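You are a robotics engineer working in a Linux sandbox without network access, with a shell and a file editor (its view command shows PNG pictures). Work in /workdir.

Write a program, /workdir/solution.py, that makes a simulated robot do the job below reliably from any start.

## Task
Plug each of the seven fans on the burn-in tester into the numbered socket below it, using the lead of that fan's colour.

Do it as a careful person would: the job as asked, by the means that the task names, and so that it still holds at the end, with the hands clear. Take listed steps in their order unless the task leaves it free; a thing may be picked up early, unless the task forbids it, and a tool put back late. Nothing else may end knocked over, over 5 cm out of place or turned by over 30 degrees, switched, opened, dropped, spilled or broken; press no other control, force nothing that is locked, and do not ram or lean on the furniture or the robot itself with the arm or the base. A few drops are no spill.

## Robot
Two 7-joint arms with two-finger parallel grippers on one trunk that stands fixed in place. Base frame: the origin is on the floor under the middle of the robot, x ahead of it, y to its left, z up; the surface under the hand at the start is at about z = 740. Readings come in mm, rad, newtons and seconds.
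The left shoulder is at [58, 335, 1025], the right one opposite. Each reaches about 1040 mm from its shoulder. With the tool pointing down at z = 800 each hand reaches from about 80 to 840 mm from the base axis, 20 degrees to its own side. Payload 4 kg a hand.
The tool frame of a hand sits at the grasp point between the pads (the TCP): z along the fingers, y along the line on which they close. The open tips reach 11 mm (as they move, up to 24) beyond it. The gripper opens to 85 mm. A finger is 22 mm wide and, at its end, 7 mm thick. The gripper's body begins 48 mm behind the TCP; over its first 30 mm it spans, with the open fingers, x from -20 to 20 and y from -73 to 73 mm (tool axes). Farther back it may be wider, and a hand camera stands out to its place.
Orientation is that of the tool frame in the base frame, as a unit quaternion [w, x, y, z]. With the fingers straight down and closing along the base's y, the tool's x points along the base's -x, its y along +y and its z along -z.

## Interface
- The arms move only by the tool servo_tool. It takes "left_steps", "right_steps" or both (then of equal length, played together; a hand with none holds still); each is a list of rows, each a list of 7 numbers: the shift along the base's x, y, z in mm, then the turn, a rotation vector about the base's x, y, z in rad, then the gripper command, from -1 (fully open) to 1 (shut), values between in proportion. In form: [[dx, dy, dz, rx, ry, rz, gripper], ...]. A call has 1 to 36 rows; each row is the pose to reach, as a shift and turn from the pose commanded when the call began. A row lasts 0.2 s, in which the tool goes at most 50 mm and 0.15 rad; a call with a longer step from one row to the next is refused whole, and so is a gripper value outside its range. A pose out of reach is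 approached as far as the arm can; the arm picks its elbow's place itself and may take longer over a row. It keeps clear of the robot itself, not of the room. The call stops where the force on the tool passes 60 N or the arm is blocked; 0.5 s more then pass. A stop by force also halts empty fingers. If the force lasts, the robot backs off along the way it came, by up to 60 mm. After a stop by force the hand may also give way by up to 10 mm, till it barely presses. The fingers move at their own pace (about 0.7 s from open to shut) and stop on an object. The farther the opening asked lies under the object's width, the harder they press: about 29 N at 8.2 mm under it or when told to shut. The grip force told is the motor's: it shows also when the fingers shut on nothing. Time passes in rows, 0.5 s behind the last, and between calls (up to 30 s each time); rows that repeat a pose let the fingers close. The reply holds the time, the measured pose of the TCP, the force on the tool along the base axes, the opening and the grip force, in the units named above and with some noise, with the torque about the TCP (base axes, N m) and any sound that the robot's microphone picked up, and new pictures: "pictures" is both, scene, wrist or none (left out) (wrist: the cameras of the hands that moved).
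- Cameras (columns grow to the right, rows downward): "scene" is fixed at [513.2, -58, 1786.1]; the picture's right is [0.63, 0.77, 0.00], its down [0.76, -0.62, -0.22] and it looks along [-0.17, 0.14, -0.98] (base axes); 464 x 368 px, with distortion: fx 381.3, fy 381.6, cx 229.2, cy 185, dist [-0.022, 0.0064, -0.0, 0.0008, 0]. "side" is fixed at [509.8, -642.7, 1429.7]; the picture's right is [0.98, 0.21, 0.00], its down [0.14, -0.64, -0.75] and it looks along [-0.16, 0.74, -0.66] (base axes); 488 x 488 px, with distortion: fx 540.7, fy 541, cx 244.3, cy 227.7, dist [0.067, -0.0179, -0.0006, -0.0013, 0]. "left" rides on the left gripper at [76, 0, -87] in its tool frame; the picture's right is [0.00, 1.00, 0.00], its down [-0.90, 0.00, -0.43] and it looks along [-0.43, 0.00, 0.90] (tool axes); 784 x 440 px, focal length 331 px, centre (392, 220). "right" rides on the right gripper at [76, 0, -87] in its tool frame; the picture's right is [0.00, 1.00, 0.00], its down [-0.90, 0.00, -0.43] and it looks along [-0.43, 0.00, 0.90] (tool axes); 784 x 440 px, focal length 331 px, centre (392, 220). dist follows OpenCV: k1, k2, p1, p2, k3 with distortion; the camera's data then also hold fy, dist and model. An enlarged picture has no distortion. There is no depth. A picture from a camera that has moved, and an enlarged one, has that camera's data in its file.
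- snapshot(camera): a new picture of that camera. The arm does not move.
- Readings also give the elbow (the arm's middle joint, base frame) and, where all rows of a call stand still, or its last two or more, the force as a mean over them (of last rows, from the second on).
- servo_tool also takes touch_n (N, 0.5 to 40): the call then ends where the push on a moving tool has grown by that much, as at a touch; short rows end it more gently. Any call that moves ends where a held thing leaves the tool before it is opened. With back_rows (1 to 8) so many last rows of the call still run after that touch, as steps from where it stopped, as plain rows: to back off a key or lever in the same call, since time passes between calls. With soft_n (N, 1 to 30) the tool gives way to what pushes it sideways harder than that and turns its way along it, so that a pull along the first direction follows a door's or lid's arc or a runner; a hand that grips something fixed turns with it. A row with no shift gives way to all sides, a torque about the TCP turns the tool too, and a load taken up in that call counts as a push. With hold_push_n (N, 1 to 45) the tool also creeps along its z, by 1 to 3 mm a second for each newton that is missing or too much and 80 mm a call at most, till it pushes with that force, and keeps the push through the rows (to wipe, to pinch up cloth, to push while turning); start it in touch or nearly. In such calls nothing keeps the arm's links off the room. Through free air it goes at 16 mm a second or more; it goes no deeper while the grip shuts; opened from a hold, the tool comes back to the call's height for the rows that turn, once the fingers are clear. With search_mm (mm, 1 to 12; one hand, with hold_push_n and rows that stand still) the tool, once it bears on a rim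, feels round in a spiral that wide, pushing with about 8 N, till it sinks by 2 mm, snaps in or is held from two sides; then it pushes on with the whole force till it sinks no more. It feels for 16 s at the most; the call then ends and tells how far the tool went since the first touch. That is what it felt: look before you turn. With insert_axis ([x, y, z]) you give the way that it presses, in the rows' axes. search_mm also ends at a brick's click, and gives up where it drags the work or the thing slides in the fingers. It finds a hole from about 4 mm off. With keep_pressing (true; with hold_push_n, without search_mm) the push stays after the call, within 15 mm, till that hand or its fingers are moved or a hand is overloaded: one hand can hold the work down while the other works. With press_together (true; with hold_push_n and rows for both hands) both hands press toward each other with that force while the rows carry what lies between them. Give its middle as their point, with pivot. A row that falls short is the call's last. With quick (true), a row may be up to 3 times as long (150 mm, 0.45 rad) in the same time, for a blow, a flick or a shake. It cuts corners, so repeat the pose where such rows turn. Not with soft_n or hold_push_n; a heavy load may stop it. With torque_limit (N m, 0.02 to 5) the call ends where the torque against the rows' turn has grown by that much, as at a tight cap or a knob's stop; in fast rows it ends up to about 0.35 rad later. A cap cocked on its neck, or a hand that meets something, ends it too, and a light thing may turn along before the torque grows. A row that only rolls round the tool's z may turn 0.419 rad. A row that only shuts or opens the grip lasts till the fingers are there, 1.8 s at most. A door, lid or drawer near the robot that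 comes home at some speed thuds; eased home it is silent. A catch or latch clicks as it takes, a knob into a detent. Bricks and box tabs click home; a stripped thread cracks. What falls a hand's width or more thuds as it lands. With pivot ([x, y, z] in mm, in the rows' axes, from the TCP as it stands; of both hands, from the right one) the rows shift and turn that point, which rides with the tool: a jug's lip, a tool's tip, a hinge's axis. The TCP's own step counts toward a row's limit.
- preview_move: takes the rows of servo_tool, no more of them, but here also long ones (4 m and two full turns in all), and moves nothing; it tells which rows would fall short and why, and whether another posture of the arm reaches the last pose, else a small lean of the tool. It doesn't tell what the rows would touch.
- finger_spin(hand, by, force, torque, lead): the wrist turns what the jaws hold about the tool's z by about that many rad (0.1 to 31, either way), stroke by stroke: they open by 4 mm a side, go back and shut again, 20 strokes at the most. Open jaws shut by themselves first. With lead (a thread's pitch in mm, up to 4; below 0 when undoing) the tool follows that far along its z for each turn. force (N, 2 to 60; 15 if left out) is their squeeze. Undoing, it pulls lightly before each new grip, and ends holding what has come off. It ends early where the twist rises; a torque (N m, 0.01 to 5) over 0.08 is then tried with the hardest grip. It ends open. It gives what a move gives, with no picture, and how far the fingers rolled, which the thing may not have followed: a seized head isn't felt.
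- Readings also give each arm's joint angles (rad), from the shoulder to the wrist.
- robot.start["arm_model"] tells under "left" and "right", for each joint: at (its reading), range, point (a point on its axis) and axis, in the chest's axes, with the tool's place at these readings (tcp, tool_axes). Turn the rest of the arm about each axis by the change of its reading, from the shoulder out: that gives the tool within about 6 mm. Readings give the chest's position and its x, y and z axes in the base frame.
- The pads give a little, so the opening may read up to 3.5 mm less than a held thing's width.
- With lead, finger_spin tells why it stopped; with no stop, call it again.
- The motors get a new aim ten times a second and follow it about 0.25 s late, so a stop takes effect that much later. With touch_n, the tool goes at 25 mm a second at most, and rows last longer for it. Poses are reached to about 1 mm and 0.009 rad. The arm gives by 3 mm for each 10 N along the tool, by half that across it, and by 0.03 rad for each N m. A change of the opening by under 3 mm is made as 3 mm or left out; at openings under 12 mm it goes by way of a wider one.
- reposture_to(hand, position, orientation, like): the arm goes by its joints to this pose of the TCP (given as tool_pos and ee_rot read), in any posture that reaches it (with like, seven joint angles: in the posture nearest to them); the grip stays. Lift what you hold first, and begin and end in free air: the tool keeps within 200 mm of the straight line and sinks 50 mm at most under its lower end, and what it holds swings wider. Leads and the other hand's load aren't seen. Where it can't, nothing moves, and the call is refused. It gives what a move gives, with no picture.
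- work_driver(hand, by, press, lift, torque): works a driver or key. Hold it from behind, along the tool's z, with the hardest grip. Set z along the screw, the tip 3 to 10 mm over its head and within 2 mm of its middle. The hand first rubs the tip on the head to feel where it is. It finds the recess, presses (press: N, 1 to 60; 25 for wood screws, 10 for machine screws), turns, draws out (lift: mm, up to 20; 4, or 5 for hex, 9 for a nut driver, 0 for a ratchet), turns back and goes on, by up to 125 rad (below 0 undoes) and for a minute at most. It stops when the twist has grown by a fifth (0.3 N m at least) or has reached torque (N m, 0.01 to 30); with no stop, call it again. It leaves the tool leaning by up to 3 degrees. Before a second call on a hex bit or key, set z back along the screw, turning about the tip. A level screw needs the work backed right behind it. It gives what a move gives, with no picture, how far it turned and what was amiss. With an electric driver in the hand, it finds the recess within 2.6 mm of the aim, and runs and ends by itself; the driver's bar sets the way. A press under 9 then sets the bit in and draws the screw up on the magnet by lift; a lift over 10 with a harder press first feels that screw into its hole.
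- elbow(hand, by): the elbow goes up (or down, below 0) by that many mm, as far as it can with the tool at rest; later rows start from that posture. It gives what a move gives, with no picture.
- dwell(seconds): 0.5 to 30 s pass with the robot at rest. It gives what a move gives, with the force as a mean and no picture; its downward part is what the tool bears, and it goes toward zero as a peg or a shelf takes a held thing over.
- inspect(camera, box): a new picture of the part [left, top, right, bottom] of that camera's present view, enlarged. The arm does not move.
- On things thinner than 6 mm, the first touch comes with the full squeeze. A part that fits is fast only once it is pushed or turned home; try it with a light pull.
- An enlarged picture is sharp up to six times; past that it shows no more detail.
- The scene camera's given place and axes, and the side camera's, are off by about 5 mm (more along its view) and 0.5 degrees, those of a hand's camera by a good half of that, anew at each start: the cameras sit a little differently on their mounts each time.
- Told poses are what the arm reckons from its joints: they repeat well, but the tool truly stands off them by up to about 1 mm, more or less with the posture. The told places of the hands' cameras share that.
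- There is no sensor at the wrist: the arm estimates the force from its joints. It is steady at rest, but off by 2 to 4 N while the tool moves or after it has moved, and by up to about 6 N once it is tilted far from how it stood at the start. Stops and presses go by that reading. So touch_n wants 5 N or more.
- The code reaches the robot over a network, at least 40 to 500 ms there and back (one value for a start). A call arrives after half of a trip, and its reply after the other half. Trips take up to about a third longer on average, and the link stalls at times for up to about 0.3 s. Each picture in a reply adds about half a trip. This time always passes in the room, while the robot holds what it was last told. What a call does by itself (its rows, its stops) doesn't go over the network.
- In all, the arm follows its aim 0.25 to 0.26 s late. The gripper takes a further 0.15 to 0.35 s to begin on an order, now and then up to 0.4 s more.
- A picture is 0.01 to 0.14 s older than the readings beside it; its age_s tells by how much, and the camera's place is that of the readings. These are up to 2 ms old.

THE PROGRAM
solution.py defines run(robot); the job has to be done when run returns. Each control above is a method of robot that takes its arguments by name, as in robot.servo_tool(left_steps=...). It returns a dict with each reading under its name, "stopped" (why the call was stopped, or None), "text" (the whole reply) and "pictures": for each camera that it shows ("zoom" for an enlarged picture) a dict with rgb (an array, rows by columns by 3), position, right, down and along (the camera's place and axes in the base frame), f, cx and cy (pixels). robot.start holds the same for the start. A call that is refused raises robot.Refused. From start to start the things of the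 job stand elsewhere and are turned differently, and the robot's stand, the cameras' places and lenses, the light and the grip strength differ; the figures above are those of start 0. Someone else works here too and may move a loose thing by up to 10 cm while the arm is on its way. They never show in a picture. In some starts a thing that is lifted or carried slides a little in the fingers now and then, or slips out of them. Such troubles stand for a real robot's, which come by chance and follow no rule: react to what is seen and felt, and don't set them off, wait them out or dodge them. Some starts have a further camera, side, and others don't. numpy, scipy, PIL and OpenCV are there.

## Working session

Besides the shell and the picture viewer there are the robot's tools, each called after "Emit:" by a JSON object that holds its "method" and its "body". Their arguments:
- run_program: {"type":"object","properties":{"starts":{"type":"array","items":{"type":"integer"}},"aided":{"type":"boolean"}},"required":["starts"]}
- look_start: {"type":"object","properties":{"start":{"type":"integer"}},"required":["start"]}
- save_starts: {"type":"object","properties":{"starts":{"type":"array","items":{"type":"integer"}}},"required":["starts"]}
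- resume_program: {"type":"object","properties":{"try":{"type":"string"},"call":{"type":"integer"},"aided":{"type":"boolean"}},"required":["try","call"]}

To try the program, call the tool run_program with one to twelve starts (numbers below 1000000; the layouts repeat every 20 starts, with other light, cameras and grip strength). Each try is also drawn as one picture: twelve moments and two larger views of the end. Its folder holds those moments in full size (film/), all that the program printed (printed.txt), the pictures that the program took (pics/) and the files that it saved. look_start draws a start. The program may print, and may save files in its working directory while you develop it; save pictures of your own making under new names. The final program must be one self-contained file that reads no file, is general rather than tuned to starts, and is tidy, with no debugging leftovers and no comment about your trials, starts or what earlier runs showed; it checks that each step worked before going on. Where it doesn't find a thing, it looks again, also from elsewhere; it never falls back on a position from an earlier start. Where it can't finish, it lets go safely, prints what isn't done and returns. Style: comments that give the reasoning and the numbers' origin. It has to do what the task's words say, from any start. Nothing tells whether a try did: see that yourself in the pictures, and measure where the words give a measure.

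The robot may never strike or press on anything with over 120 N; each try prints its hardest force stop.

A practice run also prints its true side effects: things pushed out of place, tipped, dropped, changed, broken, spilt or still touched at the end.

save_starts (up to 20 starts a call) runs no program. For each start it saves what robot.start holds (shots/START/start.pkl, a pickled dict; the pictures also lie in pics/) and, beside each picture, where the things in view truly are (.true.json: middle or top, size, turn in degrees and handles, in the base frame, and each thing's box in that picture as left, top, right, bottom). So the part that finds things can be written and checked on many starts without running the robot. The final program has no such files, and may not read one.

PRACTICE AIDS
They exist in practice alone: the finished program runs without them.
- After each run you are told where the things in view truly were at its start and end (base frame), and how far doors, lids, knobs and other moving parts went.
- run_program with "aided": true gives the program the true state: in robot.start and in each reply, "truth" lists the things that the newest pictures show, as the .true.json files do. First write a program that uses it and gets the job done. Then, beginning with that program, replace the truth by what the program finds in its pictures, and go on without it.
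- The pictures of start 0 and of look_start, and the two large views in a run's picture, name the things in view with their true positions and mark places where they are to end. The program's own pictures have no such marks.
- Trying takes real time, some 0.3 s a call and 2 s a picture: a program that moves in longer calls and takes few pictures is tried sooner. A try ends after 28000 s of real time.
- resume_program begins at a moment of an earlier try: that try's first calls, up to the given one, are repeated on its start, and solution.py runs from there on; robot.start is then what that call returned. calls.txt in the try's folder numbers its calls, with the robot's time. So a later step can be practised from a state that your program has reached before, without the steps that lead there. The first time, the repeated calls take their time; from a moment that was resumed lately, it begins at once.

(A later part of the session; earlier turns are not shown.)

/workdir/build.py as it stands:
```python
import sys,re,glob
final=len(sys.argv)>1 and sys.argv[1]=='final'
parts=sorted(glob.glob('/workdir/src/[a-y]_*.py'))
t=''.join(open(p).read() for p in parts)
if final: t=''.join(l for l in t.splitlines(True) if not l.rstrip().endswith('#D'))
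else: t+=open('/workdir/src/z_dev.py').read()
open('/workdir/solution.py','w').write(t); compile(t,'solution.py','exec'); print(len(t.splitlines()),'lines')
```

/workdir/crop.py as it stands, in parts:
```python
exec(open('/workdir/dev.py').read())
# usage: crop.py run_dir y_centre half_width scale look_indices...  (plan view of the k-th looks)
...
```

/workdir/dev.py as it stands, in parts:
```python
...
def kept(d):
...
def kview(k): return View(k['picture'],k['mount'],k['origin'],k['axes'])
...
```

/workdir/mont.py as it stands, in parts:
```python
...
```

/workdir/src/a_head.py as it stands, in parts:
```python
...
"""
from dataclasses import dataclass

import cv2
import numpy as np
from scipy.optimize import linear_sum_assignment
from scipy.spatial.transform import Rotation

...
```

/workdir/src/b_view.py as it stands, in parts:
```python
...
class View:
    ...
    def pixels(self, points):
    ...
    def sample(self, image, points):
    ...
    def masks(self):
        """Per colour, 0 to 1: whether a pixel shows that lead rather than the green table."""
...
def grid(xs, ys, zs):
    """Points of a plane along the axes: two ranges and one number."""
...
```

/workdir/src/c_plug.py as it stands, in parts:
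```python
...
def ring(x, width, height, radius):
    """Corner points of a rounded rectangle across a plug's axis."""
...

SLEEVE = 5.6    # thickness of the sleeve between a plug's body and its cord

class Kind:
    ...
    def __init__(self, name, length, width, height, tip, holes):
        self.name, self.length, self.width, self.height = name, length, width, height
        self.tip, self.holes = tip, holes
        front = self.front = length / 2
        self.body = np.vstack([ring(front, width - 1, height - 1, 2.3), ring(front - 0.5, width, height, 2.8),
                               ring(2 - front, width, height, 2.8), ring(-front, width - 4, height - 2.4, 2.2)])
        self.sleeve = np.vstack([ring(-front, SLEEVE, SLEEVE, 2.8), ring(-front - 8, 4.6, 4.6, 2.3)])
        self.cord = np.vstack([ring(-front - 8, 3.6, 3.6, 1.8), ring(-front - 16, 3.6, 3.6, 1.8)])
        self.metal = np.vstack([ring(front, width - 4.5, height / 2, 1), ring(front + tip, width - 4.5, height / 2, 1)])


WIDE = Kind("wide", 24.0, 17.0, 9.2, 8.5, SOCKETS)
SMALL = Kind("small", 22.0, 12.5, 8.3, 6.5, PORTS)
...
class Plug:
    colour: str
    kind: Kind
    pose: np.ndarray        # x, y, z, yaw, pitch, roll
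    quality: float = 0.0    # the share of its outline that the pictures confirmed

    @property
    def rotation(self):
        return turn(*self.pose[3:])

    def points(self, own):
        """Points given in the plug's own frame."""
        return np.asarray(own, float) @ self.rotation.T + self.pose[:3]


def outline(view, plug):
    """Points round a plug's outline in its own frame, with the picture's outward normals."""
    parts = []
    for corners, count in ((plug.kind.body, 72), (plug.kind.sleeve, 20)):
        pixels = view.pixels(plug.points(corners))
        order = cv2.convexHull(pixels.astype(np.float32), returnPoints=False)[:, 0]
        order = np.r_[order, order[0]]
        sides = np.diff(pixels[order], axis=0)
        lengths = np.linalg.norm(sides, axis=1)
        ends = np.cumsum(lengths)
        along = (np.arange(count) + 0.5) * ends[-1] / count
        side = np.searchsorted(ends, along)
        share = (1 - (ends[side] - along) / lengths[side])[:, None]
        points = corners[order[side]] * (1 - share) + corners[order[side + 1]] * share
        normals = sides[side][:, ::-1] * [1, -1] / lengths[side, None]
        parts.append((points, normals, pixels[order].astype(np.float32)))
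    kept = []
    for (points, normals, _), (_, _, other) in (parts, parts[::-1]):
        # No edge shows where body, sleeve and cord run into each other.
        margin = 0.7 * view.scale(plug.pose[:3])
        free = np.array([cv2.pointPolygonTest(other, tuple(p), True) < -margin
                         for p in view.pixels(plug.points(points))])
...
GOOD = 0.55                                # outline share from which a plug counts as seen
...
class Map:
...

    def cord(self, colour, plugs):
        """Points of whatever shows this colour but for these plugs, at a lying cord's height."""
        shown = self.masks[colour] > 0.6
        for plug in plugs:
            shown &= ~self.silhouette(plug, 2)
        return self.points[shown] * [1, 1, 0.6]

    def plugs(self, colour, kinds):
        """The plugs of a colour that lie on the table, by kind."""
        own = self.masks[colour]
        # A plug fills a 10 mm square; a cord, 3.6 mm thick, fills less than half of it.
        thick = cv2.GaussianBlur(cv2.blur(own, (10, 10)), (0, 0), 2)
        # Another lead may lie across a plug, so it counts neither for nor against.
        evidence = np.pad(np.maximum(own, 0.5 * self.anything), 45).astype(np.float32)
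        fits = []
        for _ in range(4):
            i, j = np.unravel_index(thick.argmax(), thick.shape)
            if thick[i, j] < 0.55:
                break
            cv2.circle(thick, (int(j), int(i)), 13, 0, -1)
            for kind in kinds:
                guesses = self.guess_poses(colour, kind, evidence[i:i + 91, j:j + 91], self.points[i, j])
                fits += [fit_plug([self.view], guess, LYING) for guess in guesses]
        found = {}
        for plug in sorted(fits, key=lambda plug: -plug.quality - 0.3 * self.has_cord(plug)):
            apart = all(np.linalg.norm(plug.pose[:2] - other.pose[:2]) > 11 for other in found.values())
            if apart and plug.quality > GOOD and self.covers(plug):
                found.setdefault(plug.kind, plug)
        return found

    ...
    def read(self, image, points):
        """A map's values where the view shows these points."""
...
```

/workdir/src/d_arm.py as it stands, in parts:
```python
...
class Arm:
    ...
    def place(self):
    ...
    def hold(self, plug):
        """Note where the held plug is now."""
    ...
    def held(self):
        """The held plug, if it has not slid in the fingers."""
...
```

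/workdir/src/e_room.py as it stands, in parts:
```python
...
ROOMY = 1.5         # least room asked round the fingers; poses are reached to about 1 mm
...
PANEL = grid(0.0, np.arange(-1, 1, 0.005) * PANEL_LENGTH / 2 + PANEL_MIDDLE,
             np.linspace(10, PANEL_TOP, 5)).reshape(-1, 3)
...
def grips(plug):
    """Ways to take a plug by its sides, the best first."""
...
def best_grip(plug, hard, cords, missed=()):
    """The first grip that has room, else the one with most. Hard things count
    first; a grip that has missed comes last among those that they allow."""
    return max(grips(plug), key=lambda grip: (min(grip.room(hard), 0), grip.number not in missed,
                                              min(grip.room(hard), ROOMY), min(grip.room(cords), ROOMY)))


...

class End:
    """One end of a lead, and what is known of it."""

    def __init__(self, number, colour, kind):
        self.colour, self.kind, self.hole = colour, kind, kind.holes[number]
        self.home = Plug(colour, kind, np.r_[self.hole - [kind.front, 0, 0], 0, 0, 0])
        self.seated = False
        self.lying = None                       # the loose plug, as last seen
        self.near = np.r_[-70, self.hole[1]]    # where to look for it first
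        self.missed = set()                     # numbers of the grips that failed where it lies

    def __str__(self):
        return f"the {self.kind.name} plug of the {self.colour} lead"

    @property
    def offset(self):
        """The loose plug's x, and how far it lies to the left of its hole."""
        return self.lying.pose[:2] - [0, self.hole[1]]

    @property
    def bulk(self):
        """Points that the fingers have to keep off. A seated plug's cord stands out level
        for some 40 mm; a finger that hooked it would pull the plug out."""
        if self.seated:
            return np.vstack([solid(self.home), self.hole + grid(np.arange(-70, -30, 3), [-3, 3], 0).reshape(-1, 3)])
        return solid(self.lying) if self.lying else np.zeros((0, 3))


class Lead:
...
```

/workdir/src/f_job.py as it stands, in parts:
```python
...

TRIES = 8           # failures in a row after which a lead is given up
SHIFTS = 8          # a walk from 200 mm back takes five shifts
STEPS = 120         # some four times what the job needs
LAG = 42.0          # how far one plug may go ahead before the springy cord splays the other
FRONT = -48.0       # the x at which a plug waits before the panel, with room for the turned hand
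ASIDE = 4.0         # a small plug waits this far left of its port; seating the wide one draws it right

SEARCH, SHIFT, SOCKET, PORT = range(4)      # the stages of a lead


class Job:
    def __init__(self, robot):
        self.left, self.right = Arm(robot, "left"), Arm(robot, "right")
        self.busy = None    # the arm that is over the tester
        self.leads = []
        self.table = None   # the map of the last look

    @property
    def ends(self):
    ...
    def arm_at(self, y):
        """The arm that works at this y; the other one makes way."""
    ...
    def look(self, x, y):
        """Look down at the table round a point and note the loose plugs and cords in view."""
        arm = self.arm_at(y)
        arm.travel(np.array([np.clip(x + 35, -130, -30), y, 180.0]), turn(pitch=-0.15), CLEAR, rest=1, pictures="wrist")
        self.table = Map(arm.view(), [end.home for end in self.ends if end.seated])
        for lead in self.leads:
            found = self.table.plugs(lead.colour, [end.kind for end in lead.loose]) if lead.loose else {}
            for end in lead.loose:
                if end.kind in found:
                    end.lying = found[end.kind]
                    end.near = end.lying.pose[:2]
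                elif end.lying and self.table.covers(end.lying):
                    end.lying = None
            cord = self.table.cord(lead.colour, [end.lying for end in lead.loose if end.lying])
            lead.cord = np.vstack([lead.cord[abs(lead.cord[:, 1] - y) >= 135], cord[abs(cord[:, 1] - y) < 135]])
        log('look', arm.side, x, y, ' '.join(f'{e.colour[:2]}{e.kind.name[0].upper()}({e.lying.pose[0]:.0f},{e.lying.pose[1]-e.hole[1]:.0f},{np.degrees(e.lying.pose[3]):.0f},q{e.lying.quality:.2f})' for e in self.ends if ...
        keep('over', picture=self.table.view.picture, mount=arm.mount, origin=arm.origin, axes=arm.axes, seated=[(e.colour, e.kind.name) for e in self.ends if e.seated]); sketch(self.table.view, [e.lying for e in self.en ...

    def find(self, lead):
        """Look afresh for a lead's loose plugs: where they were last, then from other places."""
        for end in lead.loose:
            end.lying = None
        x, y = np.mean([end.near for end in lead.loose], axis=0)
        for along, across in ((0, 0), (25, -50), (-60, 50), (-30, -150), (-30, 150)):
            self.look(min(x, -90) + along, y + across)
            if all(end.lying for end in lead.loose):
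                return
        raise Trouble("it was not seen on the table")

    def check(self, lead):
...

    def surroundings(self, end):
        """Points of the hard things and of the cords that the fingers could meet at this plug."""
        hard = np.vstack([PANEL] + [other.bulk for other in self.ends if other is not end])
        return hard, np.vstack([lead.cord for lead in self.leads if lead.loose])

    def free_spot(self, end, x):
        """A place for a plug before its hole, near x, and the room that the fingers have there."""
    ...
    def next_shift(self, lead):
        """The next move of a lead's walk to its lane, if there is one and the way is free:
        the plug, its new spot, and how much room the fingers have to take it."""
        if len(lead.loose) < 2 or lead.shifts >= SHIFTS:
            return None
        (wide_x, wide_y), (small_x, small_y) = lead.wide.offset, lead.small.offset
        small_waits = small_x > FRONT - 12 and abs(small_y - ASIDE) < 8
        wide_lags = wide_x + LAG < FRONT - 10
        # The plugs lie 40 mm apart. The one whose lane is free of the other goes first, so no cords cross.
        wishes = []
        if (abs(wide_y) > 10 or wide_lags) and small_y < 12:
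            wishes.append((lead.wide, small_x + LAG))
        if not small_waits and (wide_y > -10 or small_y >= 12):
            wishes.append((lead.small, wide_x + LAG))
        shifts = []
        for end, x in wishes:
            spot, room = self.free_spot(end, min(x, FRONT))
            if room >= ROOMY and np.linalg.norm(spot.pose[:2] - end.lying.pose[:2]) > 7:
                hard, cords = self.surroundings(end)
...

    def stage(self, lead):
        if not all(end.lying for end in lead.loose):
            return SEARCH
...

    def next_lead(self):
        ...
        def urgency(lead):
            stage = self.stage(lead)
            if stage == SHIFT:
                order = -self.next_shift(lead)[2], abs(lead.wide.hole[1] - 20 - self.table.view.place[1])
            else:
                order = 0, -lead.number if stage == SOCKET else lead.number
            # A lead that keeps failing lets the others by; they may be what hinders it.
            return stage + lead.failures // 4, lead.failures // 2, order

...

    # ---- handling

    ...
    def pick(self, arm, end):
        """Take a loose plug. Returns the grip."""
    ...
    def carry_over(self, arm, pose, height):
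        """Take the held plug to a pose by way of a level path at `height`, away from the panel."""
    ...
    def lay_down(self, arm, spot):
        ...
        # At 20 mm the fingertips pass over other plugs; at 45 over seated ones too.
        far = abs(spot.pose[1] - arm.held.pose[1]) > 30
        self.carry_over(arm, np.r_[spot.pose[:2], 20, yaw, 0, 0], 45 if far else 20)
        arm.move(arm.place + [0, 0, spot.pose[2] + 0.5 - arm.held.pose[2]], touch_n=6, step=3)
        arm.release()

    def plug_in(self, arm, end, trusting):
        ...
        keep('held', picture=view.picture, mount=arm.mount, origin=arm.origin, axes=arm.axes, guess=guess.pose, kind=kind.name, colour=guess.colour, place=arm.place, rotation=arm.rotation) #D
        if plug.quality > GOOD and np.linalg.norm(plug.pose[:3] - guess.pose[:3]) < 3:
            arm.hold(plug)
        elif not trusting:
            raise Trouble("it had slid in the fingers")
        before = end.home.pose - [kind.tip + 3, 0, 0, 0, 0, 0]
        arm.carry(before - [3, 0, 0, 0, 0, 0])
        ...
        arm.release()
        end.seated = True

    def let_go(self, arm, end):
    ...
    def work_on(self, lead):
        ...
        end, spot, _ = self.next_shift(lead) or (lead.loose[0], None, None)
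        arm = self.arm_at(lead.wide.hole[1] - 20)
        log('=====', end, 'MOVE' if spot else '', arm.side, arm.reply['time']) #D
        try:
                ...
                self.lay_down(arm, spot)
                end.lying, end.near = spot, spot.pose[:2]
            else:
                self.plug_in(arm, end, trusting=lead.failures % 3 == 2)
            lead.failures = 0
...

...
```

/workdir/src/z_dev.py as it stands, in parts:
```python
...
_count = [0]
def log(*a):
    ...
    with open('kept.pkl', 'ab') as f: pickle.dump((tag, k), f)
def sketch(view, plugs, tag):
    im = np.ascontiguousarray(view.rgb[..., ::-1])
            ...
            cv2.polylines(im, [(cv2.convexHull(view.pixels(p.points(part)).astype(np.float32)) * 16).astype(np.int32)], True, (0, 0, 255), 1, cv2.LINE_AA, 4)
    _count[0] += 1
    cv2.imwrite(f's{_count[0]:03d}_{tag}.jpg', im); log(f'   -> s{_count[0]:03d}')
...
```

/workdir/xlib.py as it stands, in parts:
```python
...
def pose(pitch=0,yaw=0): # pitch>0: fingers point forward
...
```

```bash
cd /workdir && python mont.py v/a.png 5 0.42 runs/021_start1/s062_held.jpg runs/021_start1/s065_held.jpg runs/021_start1/s059_held.jpg $(for s in 2 4 7 8 19; do grep -A7 '===== the small plug of the white lead  ' runs/021_start$s/trace.txt | grep -A1 '^held' | grep -o 's[0-9][0-9][0-9]' | sed "s|.*|runs/021_start$s/&_held.jpg|"; done) runs/021_start9/s061_hover.jpg; python - <<'E'
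import re,glob,numpy as np
np.set_printoptions(precision=2,suppress=True,linewidth=170)
D=[]
for d in sorted(glob.glob('/workdir/runs/0[12][0189]_*')):
    try: f=open(d+'/trace.txt')
    except: continue
    for l in f:
        if l.startswith('====='): cur=l
        v=[np.array(s.split(),float) for s in re.findall(r'\[([-\d. e]+)\]',l)]
        if l.startswith('held'): h=v[0]; q=float(l.split()[1])
        if l.startswith('rest True') and q>.55 and len(h)==6 and len(v[0])==6: D.append(np.r_['white' in cur,'wide' in cur,h,v[0]])
D=np.array(D); print(len(D))
for w in (0,1):
  for k in (0,1):
    E=D[(D[:,0]==w)&(D[:,1]==k)]
    print('white',w,'wide',k,len(E),'held mean',E[:,2:8].mean(0),'sd',E[:,2:8].std(0),'rest z',E[:,10].mean().round(2),E[:,10].std().round(2),'slope z',np.polyfit(E[:,4],E[:,10],1)[0].round(2),'slope y',np.polyfit(E[:,3],E[:,9],1)[0].round(2))
E
```

```text
283
white 0 wide 0 120 held mean [ 0.03 -0.05  0.16  0.   -0.01 -0.  ] sd [0.1  0.65 0.58 0.   0.01 0.  ] rest z 0.32 0.4 slope z 0.5 slope y 0.06
white 0 wide 1 125 held mean [ 0.01 -0.15  0.13 -0.   -0.01  0.  ] sd [0.1  0.67 0.47 0.   0.01 0.01] rest z 0.37 0.33 slope z 0.55 slope y 0.08
white 1 wide 0 19 held mean [-0.    0.22  0.53  0.    0.    0.  ] sd [0.07 0.55 0.43 0.   0.01 0.  ] rest z 0.86 0.29 slope z 0.32 slope y 0.17
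white 1 wide 1 19 held mean [ 0.01  0.25  0.4   0.   -0.    0.  ] sd [0.11 0.62 0.53 0.   0.01 0.  ] rest z 0.79 0.31 slope z 0.3 slope y 0.32
```

View /workdir/v/a.png

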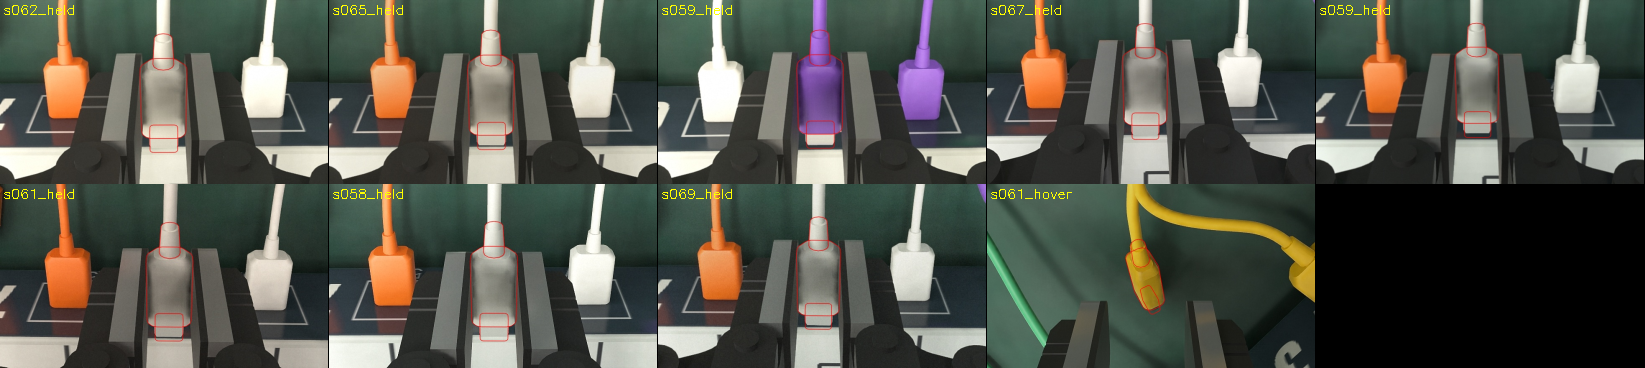

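```bash
cd /workdir && python - <<'E'
p='src/a_head.py'; s=open(p).read()
s=s.replace('''from scipy.spatial''','''from scipy.sparse import coo_array
from scipy.sparse.csgraph import dijkstra
from scipy.spatial''')
open(p,'w').write(s)

p='src/c_plug.py'; s=open(p).read()
a=s.index('    def cord(self, colour, plugs):'); b=s.index('    def plugs(self, colour, kinds):')
s=s[:a]+'''    def cord(self, first, last):
        """Points along the cord between a lead's plugs: the cheapest way across the map. Its own
        colour costs least, bare table most; it may be hidden by other leads or out of view."""
        unseen = 1 - self.view.sample(np.ones(self.view.rgb.shape[:2], np.float32), self.points)
        own = cv2.GaussianBlur(self.masks[first.colour], (0, 0), 1)
        cost = (1 + 6 * (1 - own) + 30 * (1 - np.maximum(self.anything, unseen)))[::2, ::2]
        node = np.arange(cost.size).reshape(cost.shape)
        steps = ((node[1:], node[:-1], 1), (node[:, 1:], node[:, :-1], 1),
                 (node[1:, 1:], node[:-1, :-1], 1.4), (node[1:, :-1], node[:-1, 1:], 1.4))
        a, b, length = np.hstack([[a.ravel(), b.ravel(), np.full(a.size, length)] for a, b, length in steps])
        a, b = a.astype(np.int32), b.astype(np.int32)
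        graph = coo_array((length * (cost.flat[a] + cost.flat[b]), (a, b)), shape=(cost.size,) * 2)
        points = self.points[::2, ::2].reshape(-1, 3)
        start, goal = (np.linalg.norm(self.view.pixels(points) - self.view.pixels(plug.points(plug.kind.cord).mean(0)),
                                      axis=1).argmin() for plug in (first, last))
        before = dijkstra(graph, directed=False, indices=start, return_predecessors=True)[1]
        way = [goal]
        while way[-1] != start:
            way.append(before[way[-1]])
        return points[way] * [1, 1, 0.6]

'''+s[b:]
open(p,'w').write(s)

p='src/e_room.py'; s=open(p).read()
s=s.replace('''min(grip.room(hard), ROOMY), min(grip.room(cords), ROOMY)))''','''min(grip.room(hard), ROOMY), min(grip.room(cords) - CORD / 2, ROOMY)))''')
s=s.replace('''    @property
    def loose(self):
        return [end for end in self.ends if not end.seated]
''','''    @property
    def loose(self):
        return [end for end in self.ends if not end.seated]

    @property
    def flat(self):
        """Whether both plugs are known to lie on the table."""
        return all(end.lying for end in self.ends)

    def claims(self, point):
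        """How deep a point lies in the ground that this lead covers, or will sweep on the way to its lane."""
        corners = [place for end in self.ends for place in (end.lying.pose[:2], [FRONT, end.hole[1]])]
        ground = cv2.convexHull(np.vstack([self.cord[:, :2], *corners]).astype(np.float32))
        return cv2.pointPolygonTest(ground, (float(point[0]), float(point[1])), True)

    def wishes(self):
        """The plugs that should go to their lanes next, each with the x to go to."""
        if not self.flat or self.shifts >= SHIFTS:
            return []
        (wide_x, wide_y), (small_x, small_y) = self.wide.offset, self.small.offset
        small_waits = small_x > FRONT - 12 and abs(small_y - ASIDE) < 8
        wide_lags = wide_x + LAG < FRONT - 10
        # The lanes are 40 mm apart. A plug waits until the other has left its lane, so the cord isn't crossed.
        wishes = []
        if (abs(wide_y) > 10 or wide_lags) and small_y < 12:
            wishes.append((self.wide, min(small_x + LAG, FRONT)))
        if not small_waits and (wide_y > -10 or small_y >= 12):
            wishes.append((self.small, min(wide_x + LAG, FRONT)))
        return wishes
''')
s=s.replace('''class End:
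''','''# ---------------------------------------------------------------- the leads

LAG = 42.0          # how far one plug may go ahead before the springy cord splays the other
FRONT = -48.0       # the x at which a plug waits before the panel, with room for the turned hand
ASIDE = 4.0         # a small plug waits this far left of its port; seating the wide one draws it right
SHIFTS = 8          # a walk from 200 mm back takes five shifts


class End:
''')
s=s.replace('''    @property
    def offset(self):''','''    @property
    def plug(self):
        return self.home if self.seated else self.lying

    def laid_at(self, x, y):
        return Plug(self.colour, self.kind, np.array([x, y, self.kind.height / 2, 0, 0, 0]))

    @property
    def offset(self):''')
open(p,'w').write(s)

p='src/c_plug.py'; s=open(p).read()
s=s.replace('''SLEEVE = 5.6    # thickness of the sleeve between a plug's body and its cord''','''CORD, SLEEVE = 3.6, 5.6     # thickness of the cord, and of the sleeve between it and a plug's body''')
s=s.replace("ring(-front - 8, 3.6, 3.6, 1.8), ring(-front - 16, 3.6, 3.6, 1.8)","ring(-front - 8, CORD, CORD, 1.8), ring(-front - 16, CORD, CORD, 1.8)")
open(p,'w').write(s)

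p='src/f_job.py'; s=open(p).read()
a=s.index('TRIES = 8'); b=s.index('class Job:')
s=s[:a]+'''TRIES = 8           # failures in a row after which a lead is given up
STEPS = 120         # some four times what the job needs

SEARCH, SHIFT, SOCKET, PORT = range(4)      # the stages of a lead
FREE, MAKING_WAY, CROSSING = range(3)       # kinds of shifts, the most welcome first


@dataclass
class Shift:
    end: End
    spot: Plug
    rank: tuple     # the lower, the sooner


'''+s[b:]
s=s.replace('''            cord = self.table.cord(lead.colour, [end.lying for end in lead.loose if end.lying])
            lead.cord = np.vstack([lead.cord[abs(lead.cord[:, 1] - y) >= 135], cord[abs(cord[:, 1] - y) < 135]])
''','''            if found and all(end.seated or end.kind in found for end in lead.ends):
                lead.cord = self.table.cord(lead.wide.plug, lead.small.plug)
''')
s=s.replace("sketch(self.table.view, [e.lying for e in self.ends if e.lying and not e.seated], 'look')","sketch(self.table.view, [e.lying for e in self.ends if e.lying and not e.seated], 'look', [l.cord for l in self.leads if l.loose])")
a=s.index('    def surroundings(self, end):'); b=s.index('    def stage(self, lead):')
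s=s[:a]+'''    def surroundings(self, end, own_cord=True):
        """Points of the hard things and of the cords that the fingers could meet at this plug."""
        hard = [other.bulk for other in self.ends if other is not end]
        cords = [lead.cord for lead in self.leads if lead.loose and (own_cord or end not in lead.ends)]
        return np.vstack([PANEL, *hard]), np.vstack([np.zeros((0, 3)), *cords])

    def best_spot(self, end, places):
        """The first of these places where the fingers have room to lay a plug, else the one
        with most; and that room."""
        hard, cords = self.surroundings(end, own_cord=False)
        spots = []
        for x, y in places:
            grip = next(grips(end.laid_at(x, y)))
            spots.append((min(grip.room(hard), 2 * ROOMY), min(grip.room(cords), CORD / 2), end.laid_at(x, y)))
        room, _, spot = max(spots, key=lambda rated: rated[:2], default=(0, 0, None))
        return spot, room

    def lane_spot(self, end, x):
        """A place for a plug before its hole, near x, and the room there."""
        offsets = sorted(product(range(-30, 7, 6), range(-6, 7, 3)), key=lambda by: abs(by[0]) + 2 * abs(by[1]))
        return self.best_spot(end, np.add(offsets, [x, end.hole[1] + ASIDE * (end.kind is SMALL)]))

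    def refuge(self, lead, end, other):
        """The nearest place for a plug outside the ground of the other leads, back or toward
        its own lane, and the room there."""
        side = np.sign(other.number - lead.number)
        offsets = sorted(product(range(-96, 13, 6), side * np.arange(0, 41, 4)), key=np.linalg.norm)

        def allowed(x, y):
            apart = y - lead.small.lying.pose[1] if end.kind is WIDE else lead.wide.lying.pose[1] - y
            # The arms don't reach the table nearer than 250 mm to the trunk's axis.
            return apart > 20 and (self.left.origin + self.left.axes @ [x, y, 0])[0] > 265 and all(
                neighbour.claims([x + along, y]) < -end.kind.width / 2 - CORD for along in (-12, 0, 12)
                for neighbour in self.leads if neighbour is not lead and neighbour.flat)

        return self.best_spot(end, list(islice((place for place in offsets + end.lying.pose[:2] if allowed(*place)), 8)))

    def next_shift(self, lead):
        """The next move of a lead's walk to its lane, or None.

        A carried plug drapes its cord over whatever it passes. If that lead lies on top of this
        one elsewhere, the two end up linked like a chain. So a lead waits until its ground is
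        free of other plugs, and a plug that lies in the loop of a lead before it makes way.
        """
        if not lead.flat or lead.shifts >= SHIFTS:
            return None
        others = [other for other in self.leads if other is not lead and other.flat]
        blocked = any(lead.claims(end.lying.pose) > 0 for other in others for end in other.ends)
        options = []
        for end, x in lead.wishes():
            spot, room = self.lane_spot(end, x)
            crossing = blocked or any(other.claims(spot.pose) > -end.kind.width / 2 for other in others)
            options.append((end, spot, room, CROSSING if crossing else FREE))
        for end, other in product(lead.ends, others):
            behind = end.offset[0] < min(other.wide.offset[0], other.small.offset[0]) - 15
            if behind and other.claims(end.lying.pose) > 0 and other.wishes():
                options.append((end, *self.refuge(lead, end, other), MAKING_WAY))
        shifts = []
        for end, spot, room, kind in options:
            if room >= ROOMY and np.linalg.norm(spot.pose[:2] - end.lying.pose[:2]) > 7:
                hard, cords = self.surroundings(end)
                grip = best_grip(end.lying, hard, cords)
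                shifts.append(Shift(end, spot, (kind, -min(grip.room(hard), grip.room(cords) - CORD / 2, ROOMY))))
        return min(shifts, key=lambda shift: shift.rank, default=None)

'''+s[b:]
a=s.index('    def stage(self, lead):'); b=s.index('    # ---- handling')
s=s[:a]+'''    def urgency(self, lead):
        """When a lead's turn comes: its stage, then its place within that stage.

        Cords that stand out from the panel bar the fingers from the table below, so the leads
        are first sorted into their lanes while they lie flat. The wide plugs then go in from
        the right, as each draws its small plug toward the right neighbour. The small plugs
        come last, since their cords fill the room that the hand needs over the sockets.
        """
        if not all(end.lying for end in lead.loose):
            return SEARCH, 0, lead.number
        if shift := self.next_shift(lead):
            return SHIFT, *shift.rank, abs(lead.wide.hole[1] - 20 - self.table.view.place[1])
        return (PORT, 0, lead.number) if lead.wide.seated else (SOCKET, 0, -lead.number)

    def next_lead(self):
        def turn_of(lead):
            stage, kind, *order = self.urgency(lead)
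            # A lead that keeps failing lets the others by; they may be what hinders it.
            return stage + lead.failures // 4, kind, lead.failures // 2, order

        return min((lead for lead in self.leads if lead.loose and lead.failures < TRIES), key=turn_of, default=None)

'''+s[b:]
s=s.replace('''        stage = self.stage(lead)
        self.find(lead)
        if self.stage(lead) > stage:
            return      # the fresh look shows that its turn has not come yet
        end, spot, _ = self.next_shift(lead) or (lead.loose[0], None, None)
''','''        expected = self.urgency(lead)[:2]
        self.find(lead)
        if self.urgency(lead)[:2] > expected:
            return      # the fresh look shows that its turn has not come yet
        shift = self.next_shift(lead)
        end, spot = (shift.end, shift.spot) if shift else (lead.loose[0], None)
''')
s=s.replace("log('=====', end, 'MOVE' if spot else '', arm.side","log('=====', end, f'MOVE{shift.rank[0]}' if spot else '', arm.side")
s=s.replace('self.free_spot(','self.lane_spot(')
s=s.replace('''                end.lying, end.near = spot, spot.pose[:2]
''','''                end.lying, end.near = spot, spot.pose[:2]
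                self.find(lead)
''')
s=s.replace('''        expected = self.urgency(lead)[:2]
        self.find(lead)
''','''        expected = self.urgency(lead)[:2]
        if self.just_seen is not lead:
            self.find(lead)
''')
s=s.replace('''            if all(end.lying for end in lead.loose):
                return
        raise''','''            if all(end.lying for end in lead.loose):
                self.just_seen = lead
                return
        raise''')
s=s.replace('''        self.table = None   # the map of the last look
''','''        self.table = None       # the map of the last look
        self.just_seen = None   # the lead that it was aimed at, until something is touched
''')
s=s.replace('''        arm = self.arm_at(lead.wide.hole[1] - 20)
        log('=====\'''','''        arm = self.arm_at(lead.wide.hole[1] - 20)
        self.just_seen = None
        log('=====\'''')
s=s.replace('''        arm = self.arm_at(y)
        arm.travel(np.array([np.clip''','''        arm = self.arm_at(y)
        self.just_seen = None
        arm.travel(np.array([np.clip''')
s=s.replace('''        end.seated = True
''','''        end.seated, end.lying = True, None
''')
s=s.replace('''        far = abs(spot.pose[1] - arm.held.pose[1]) > 30
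        self.carry_over(arm, np.r_[spot.pose[:2], 20, yaw, 0, 0], 45 if far else 20)
''','''        low, high = sorted([spot.pose[1], arm.held.pose[1]])
        barred = any(end.seated and low - 22 < end.hole[1] < high + 22 for end in self.ends if end.kind is WIDE)
        self.carry_over(arm, np.r_[spot.pose[:2], 20, yaw, 0, 0], 45 if barred else 20)
''')
s=s.replace('''        if plug.quality > GOOD and np.linalg.norm(plug.pose[:3] - guess.pose[:3]) < 3:
            arm.hold(plug)
''','''        if plug.quality > GOOD and np.linalg.norm(plug.pose[:3] - guess.pose[:3]) < 3:
            # From above, height and pitch show no better than they are known from the pick.
            plug.pose += (guess.pose - plug.pose) * [0, 0, 0.6, 0, 0.6, 0]
            arm.hold(plug)
''')
open(p,'w').write(s)

p='src/a_head.py'; s=open(p).read()
s=s.replace('''from dataclasses import dataclass
''','''from dataclasses import dataclass
from itertools import islice, product
''')
open(p,'w').write(s)
p='src/z_dev.py'; s=open(p).read()
s=s.replace('def sketch(view, plugs, tag):','def sketch(view, plugs, tag, cords=()):').replace('''    _count[0] += 1''','''    for c in cords:
        for u, v in view.pixels(c)[::3]: cv2.circle(im, (int(round(u)), int(round(v))), 1, (0, 0, 0), -1)
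    _count[0] += 1''')
open(p,'w').write(s)
E
python build.py
cat > t_plan.py <<'E'
# replay the first looks of runs through the planner, and print the shifts on offer
exec(open('/workdir/dev.py').read())
class FakeArm:
    side='x'
    def travel(self,*a,**k): pass
    def view(self): return self.v
ims=[]
for d in sys.argv[1:]:
    ks=[k for t,k in kept(d) if t=='over'][:3]
    job=Job.__new__(Job); arm=FakeArm(); job.left=arm; arm.origin,arm.axes=ks[0]['origin'],ks[0]['axes']
    job.arm_at=lambda y: arm
    job.leads=[Lead(i,c) for i,c in enumerate('pink blue yellow green purple white orange'.split())]
    t0=time.time()
    for k in ks: arm.v=kview(k); job.look(-90,arm.v.place[1])
    t1=time.time(); nl=job.next_lead(); t2=time.time()
    print(d[-7:],'look %.1f plan %.2f'%((t1-t0)/3,t2-t1),'next',nl.colour,end=': ')
    P=grid(np.arange(10,-230,-1.),np.arange(350,-350,-1.),4.0); vs=[kview(k) for k in ks]
    im=np.choose(np.argmin([abs(P[...,1]-v.place[1]) for v in vs],0)[...,None],[v.sample(v.rgb,P) for v in vs])[...,::-1].copy()
    px=lambda p:(int(350-p[1]),int(10-p[0]))
    for l in job.leads:
        for p in l.cord[::2]: cv2.circle(im,px(p),1,(0,0,0),-1)
        sh=job.next_shift(l) if l.flat else None
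        if not l.flat: print(l.colour[:2]+'?',end=' ')
        if sh:
            print(f'{l.colour[:2]}{sh.end.kind.name[0].upper()}{sh.rank[0]}({-sh.rank[1]:.1f})',end=' ')
            cv2.arrowedLine(im,px(sh.end.lying.pose),px(sh.spot.pose),[(0,255,0),(0,255,255),(0,0,255)][sh.rank[0]],2)
    print(); cv2.putText(im,d.split('start')[1],(5,30),0,.8,(0,255,255),2); ims.append(im)
if len(ims)%2: ims.append(ims[0]*0)
cv2.imwrite('v/a.png',np.vstack([np.hstack(ims[i:i+2]) for i in range(0,len(ims),2)]))
E
python t_plan.py runs/021_start{1,2,4,6,7,8,9,19}
```

```text
1187 lines
_start1 look 0.6 plan 0.05 next yellow: piS1(-2.2) blS2(1.5) yeS0(1.5) puW0(1.5) whS0(1.5) orW0(1.5) 
_start2 look 0.7 plan 0.05 next pink: piS0(1.5) blS0(1.5) yeS0(1.5) grS0(1.5) puW0(1.5) whS0(1.5) orS0(1.5) 
_start4 look 0.7 plan 0.03 next pink: piS0(1.5) blS0(1.5) puS2(1.5) whS2(-2.7) orS0(1.5) 
_start6 look 0.6 plan 0.07 next pink: piW0(1.5) blW0(1.5) grS1(-2.3) puS2(1.5) whS0(1.5) orW0(1.5) 
_start7 look 0.7 plan 0.05 next pink: piS0(1.5) blS0(1.5) yeS0(1.5) grS0(1.5) puS0(1.5) whW0(1.5) orS0(1.5) 
_start8 look 0.7 plan 0.03 next pink: piS0(1.5) blS0(-2.5) grW0(1.5) orW0(1.5) 
_start9 look 0.7 plan 0.04 next pink: piS0(1.5) blW0(-2.6) yeS0(1.5) grS0(1.5) puS0(1.5) whS0(1.5) orW0(1.5) 
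start19 look 0.7 plan 0.05 next pink: piS0(1.5) blW0(1.5) yeS2(1.5) grS0(1.5) puS0(1.5) whS0(1.5) orW0(1.5) 
```

View /workdir/v/a.png

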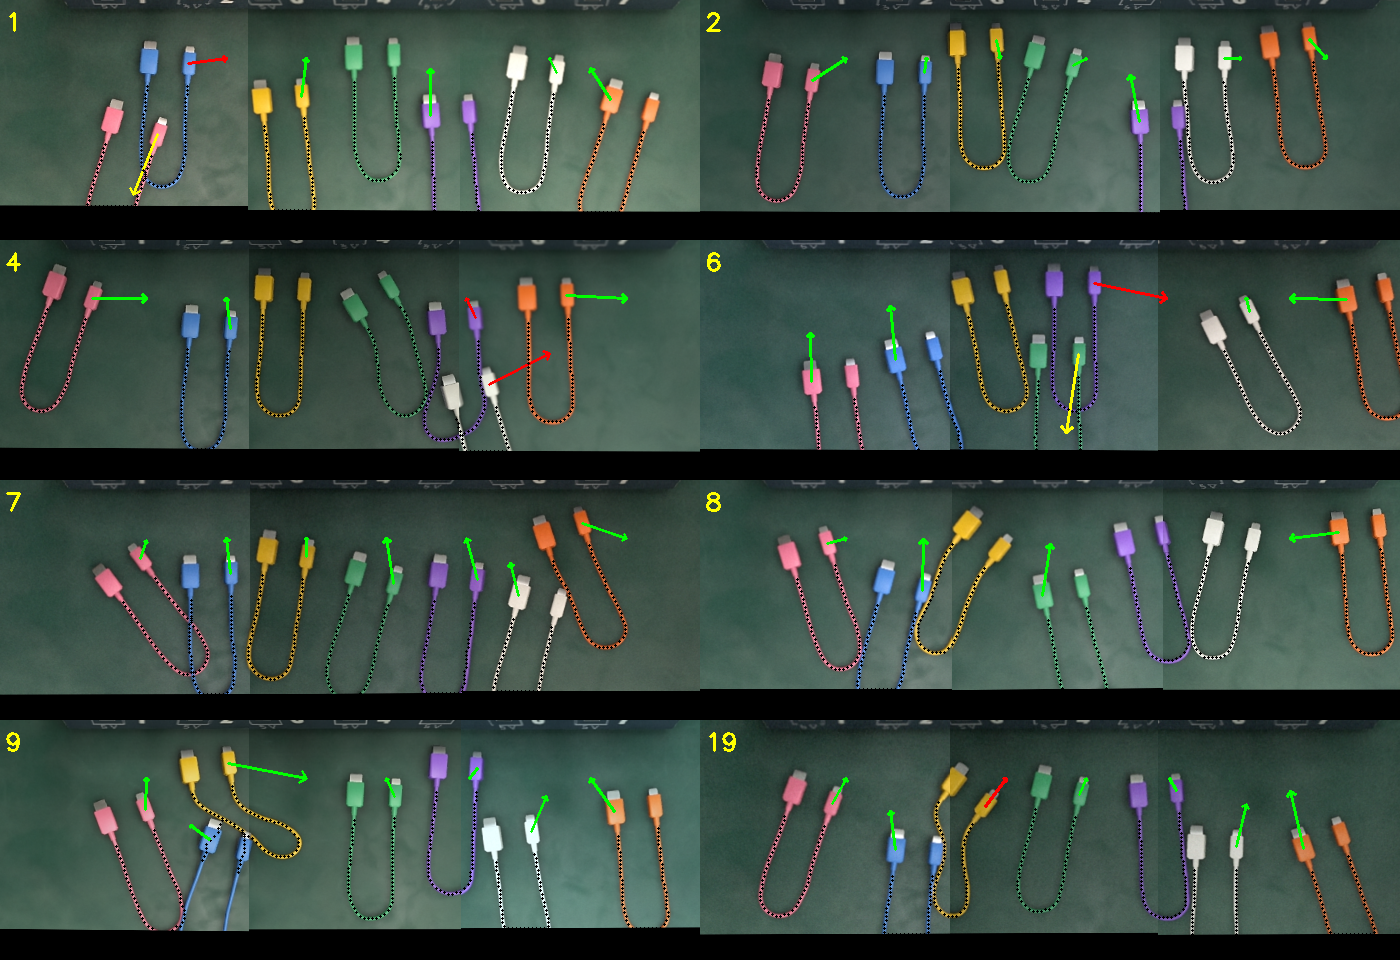

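```bash
cd /workdir && python - <<'E'
p='src/c_plug.py'; s=open(p).read()
s=s.replace('''        own = cv2.GaussianBlur(self.masks[first.colour], (0, 0), 1)
        cost = (1 + 6 * (1 - own) + 30 * (1 - np.maximum(self.anything, unseen)))[::2, ::2]
''','''        own = np.maximum(self.masks[first.colour], 0.85 * unseen)
        cost = (2 - cv2.blur(own, (5, 5)) + 15 * (1 - own) + 40 * (1 - np.maximum(self.anything, unseen)))[::2, ::2]
''')
open(p,'w').write(s)
E
python build.py; python t_plan.py runs/021_start{9,6}
```

```text
1187 lines
_start9 look 0.7 plan 0.04 next pink: piS0(1.5) blW0(1.5) yeS0(1.5) grS0(1.5) puS0(1.5) whS0(1.5) orW0(1.5) 
_start6 look 0.6 plan 0.06 next pink: piW0(1.5) blW0(1.5) grS1(-2.3) puS2(1.5) whS0(1.5) orW0(1.5) 
```

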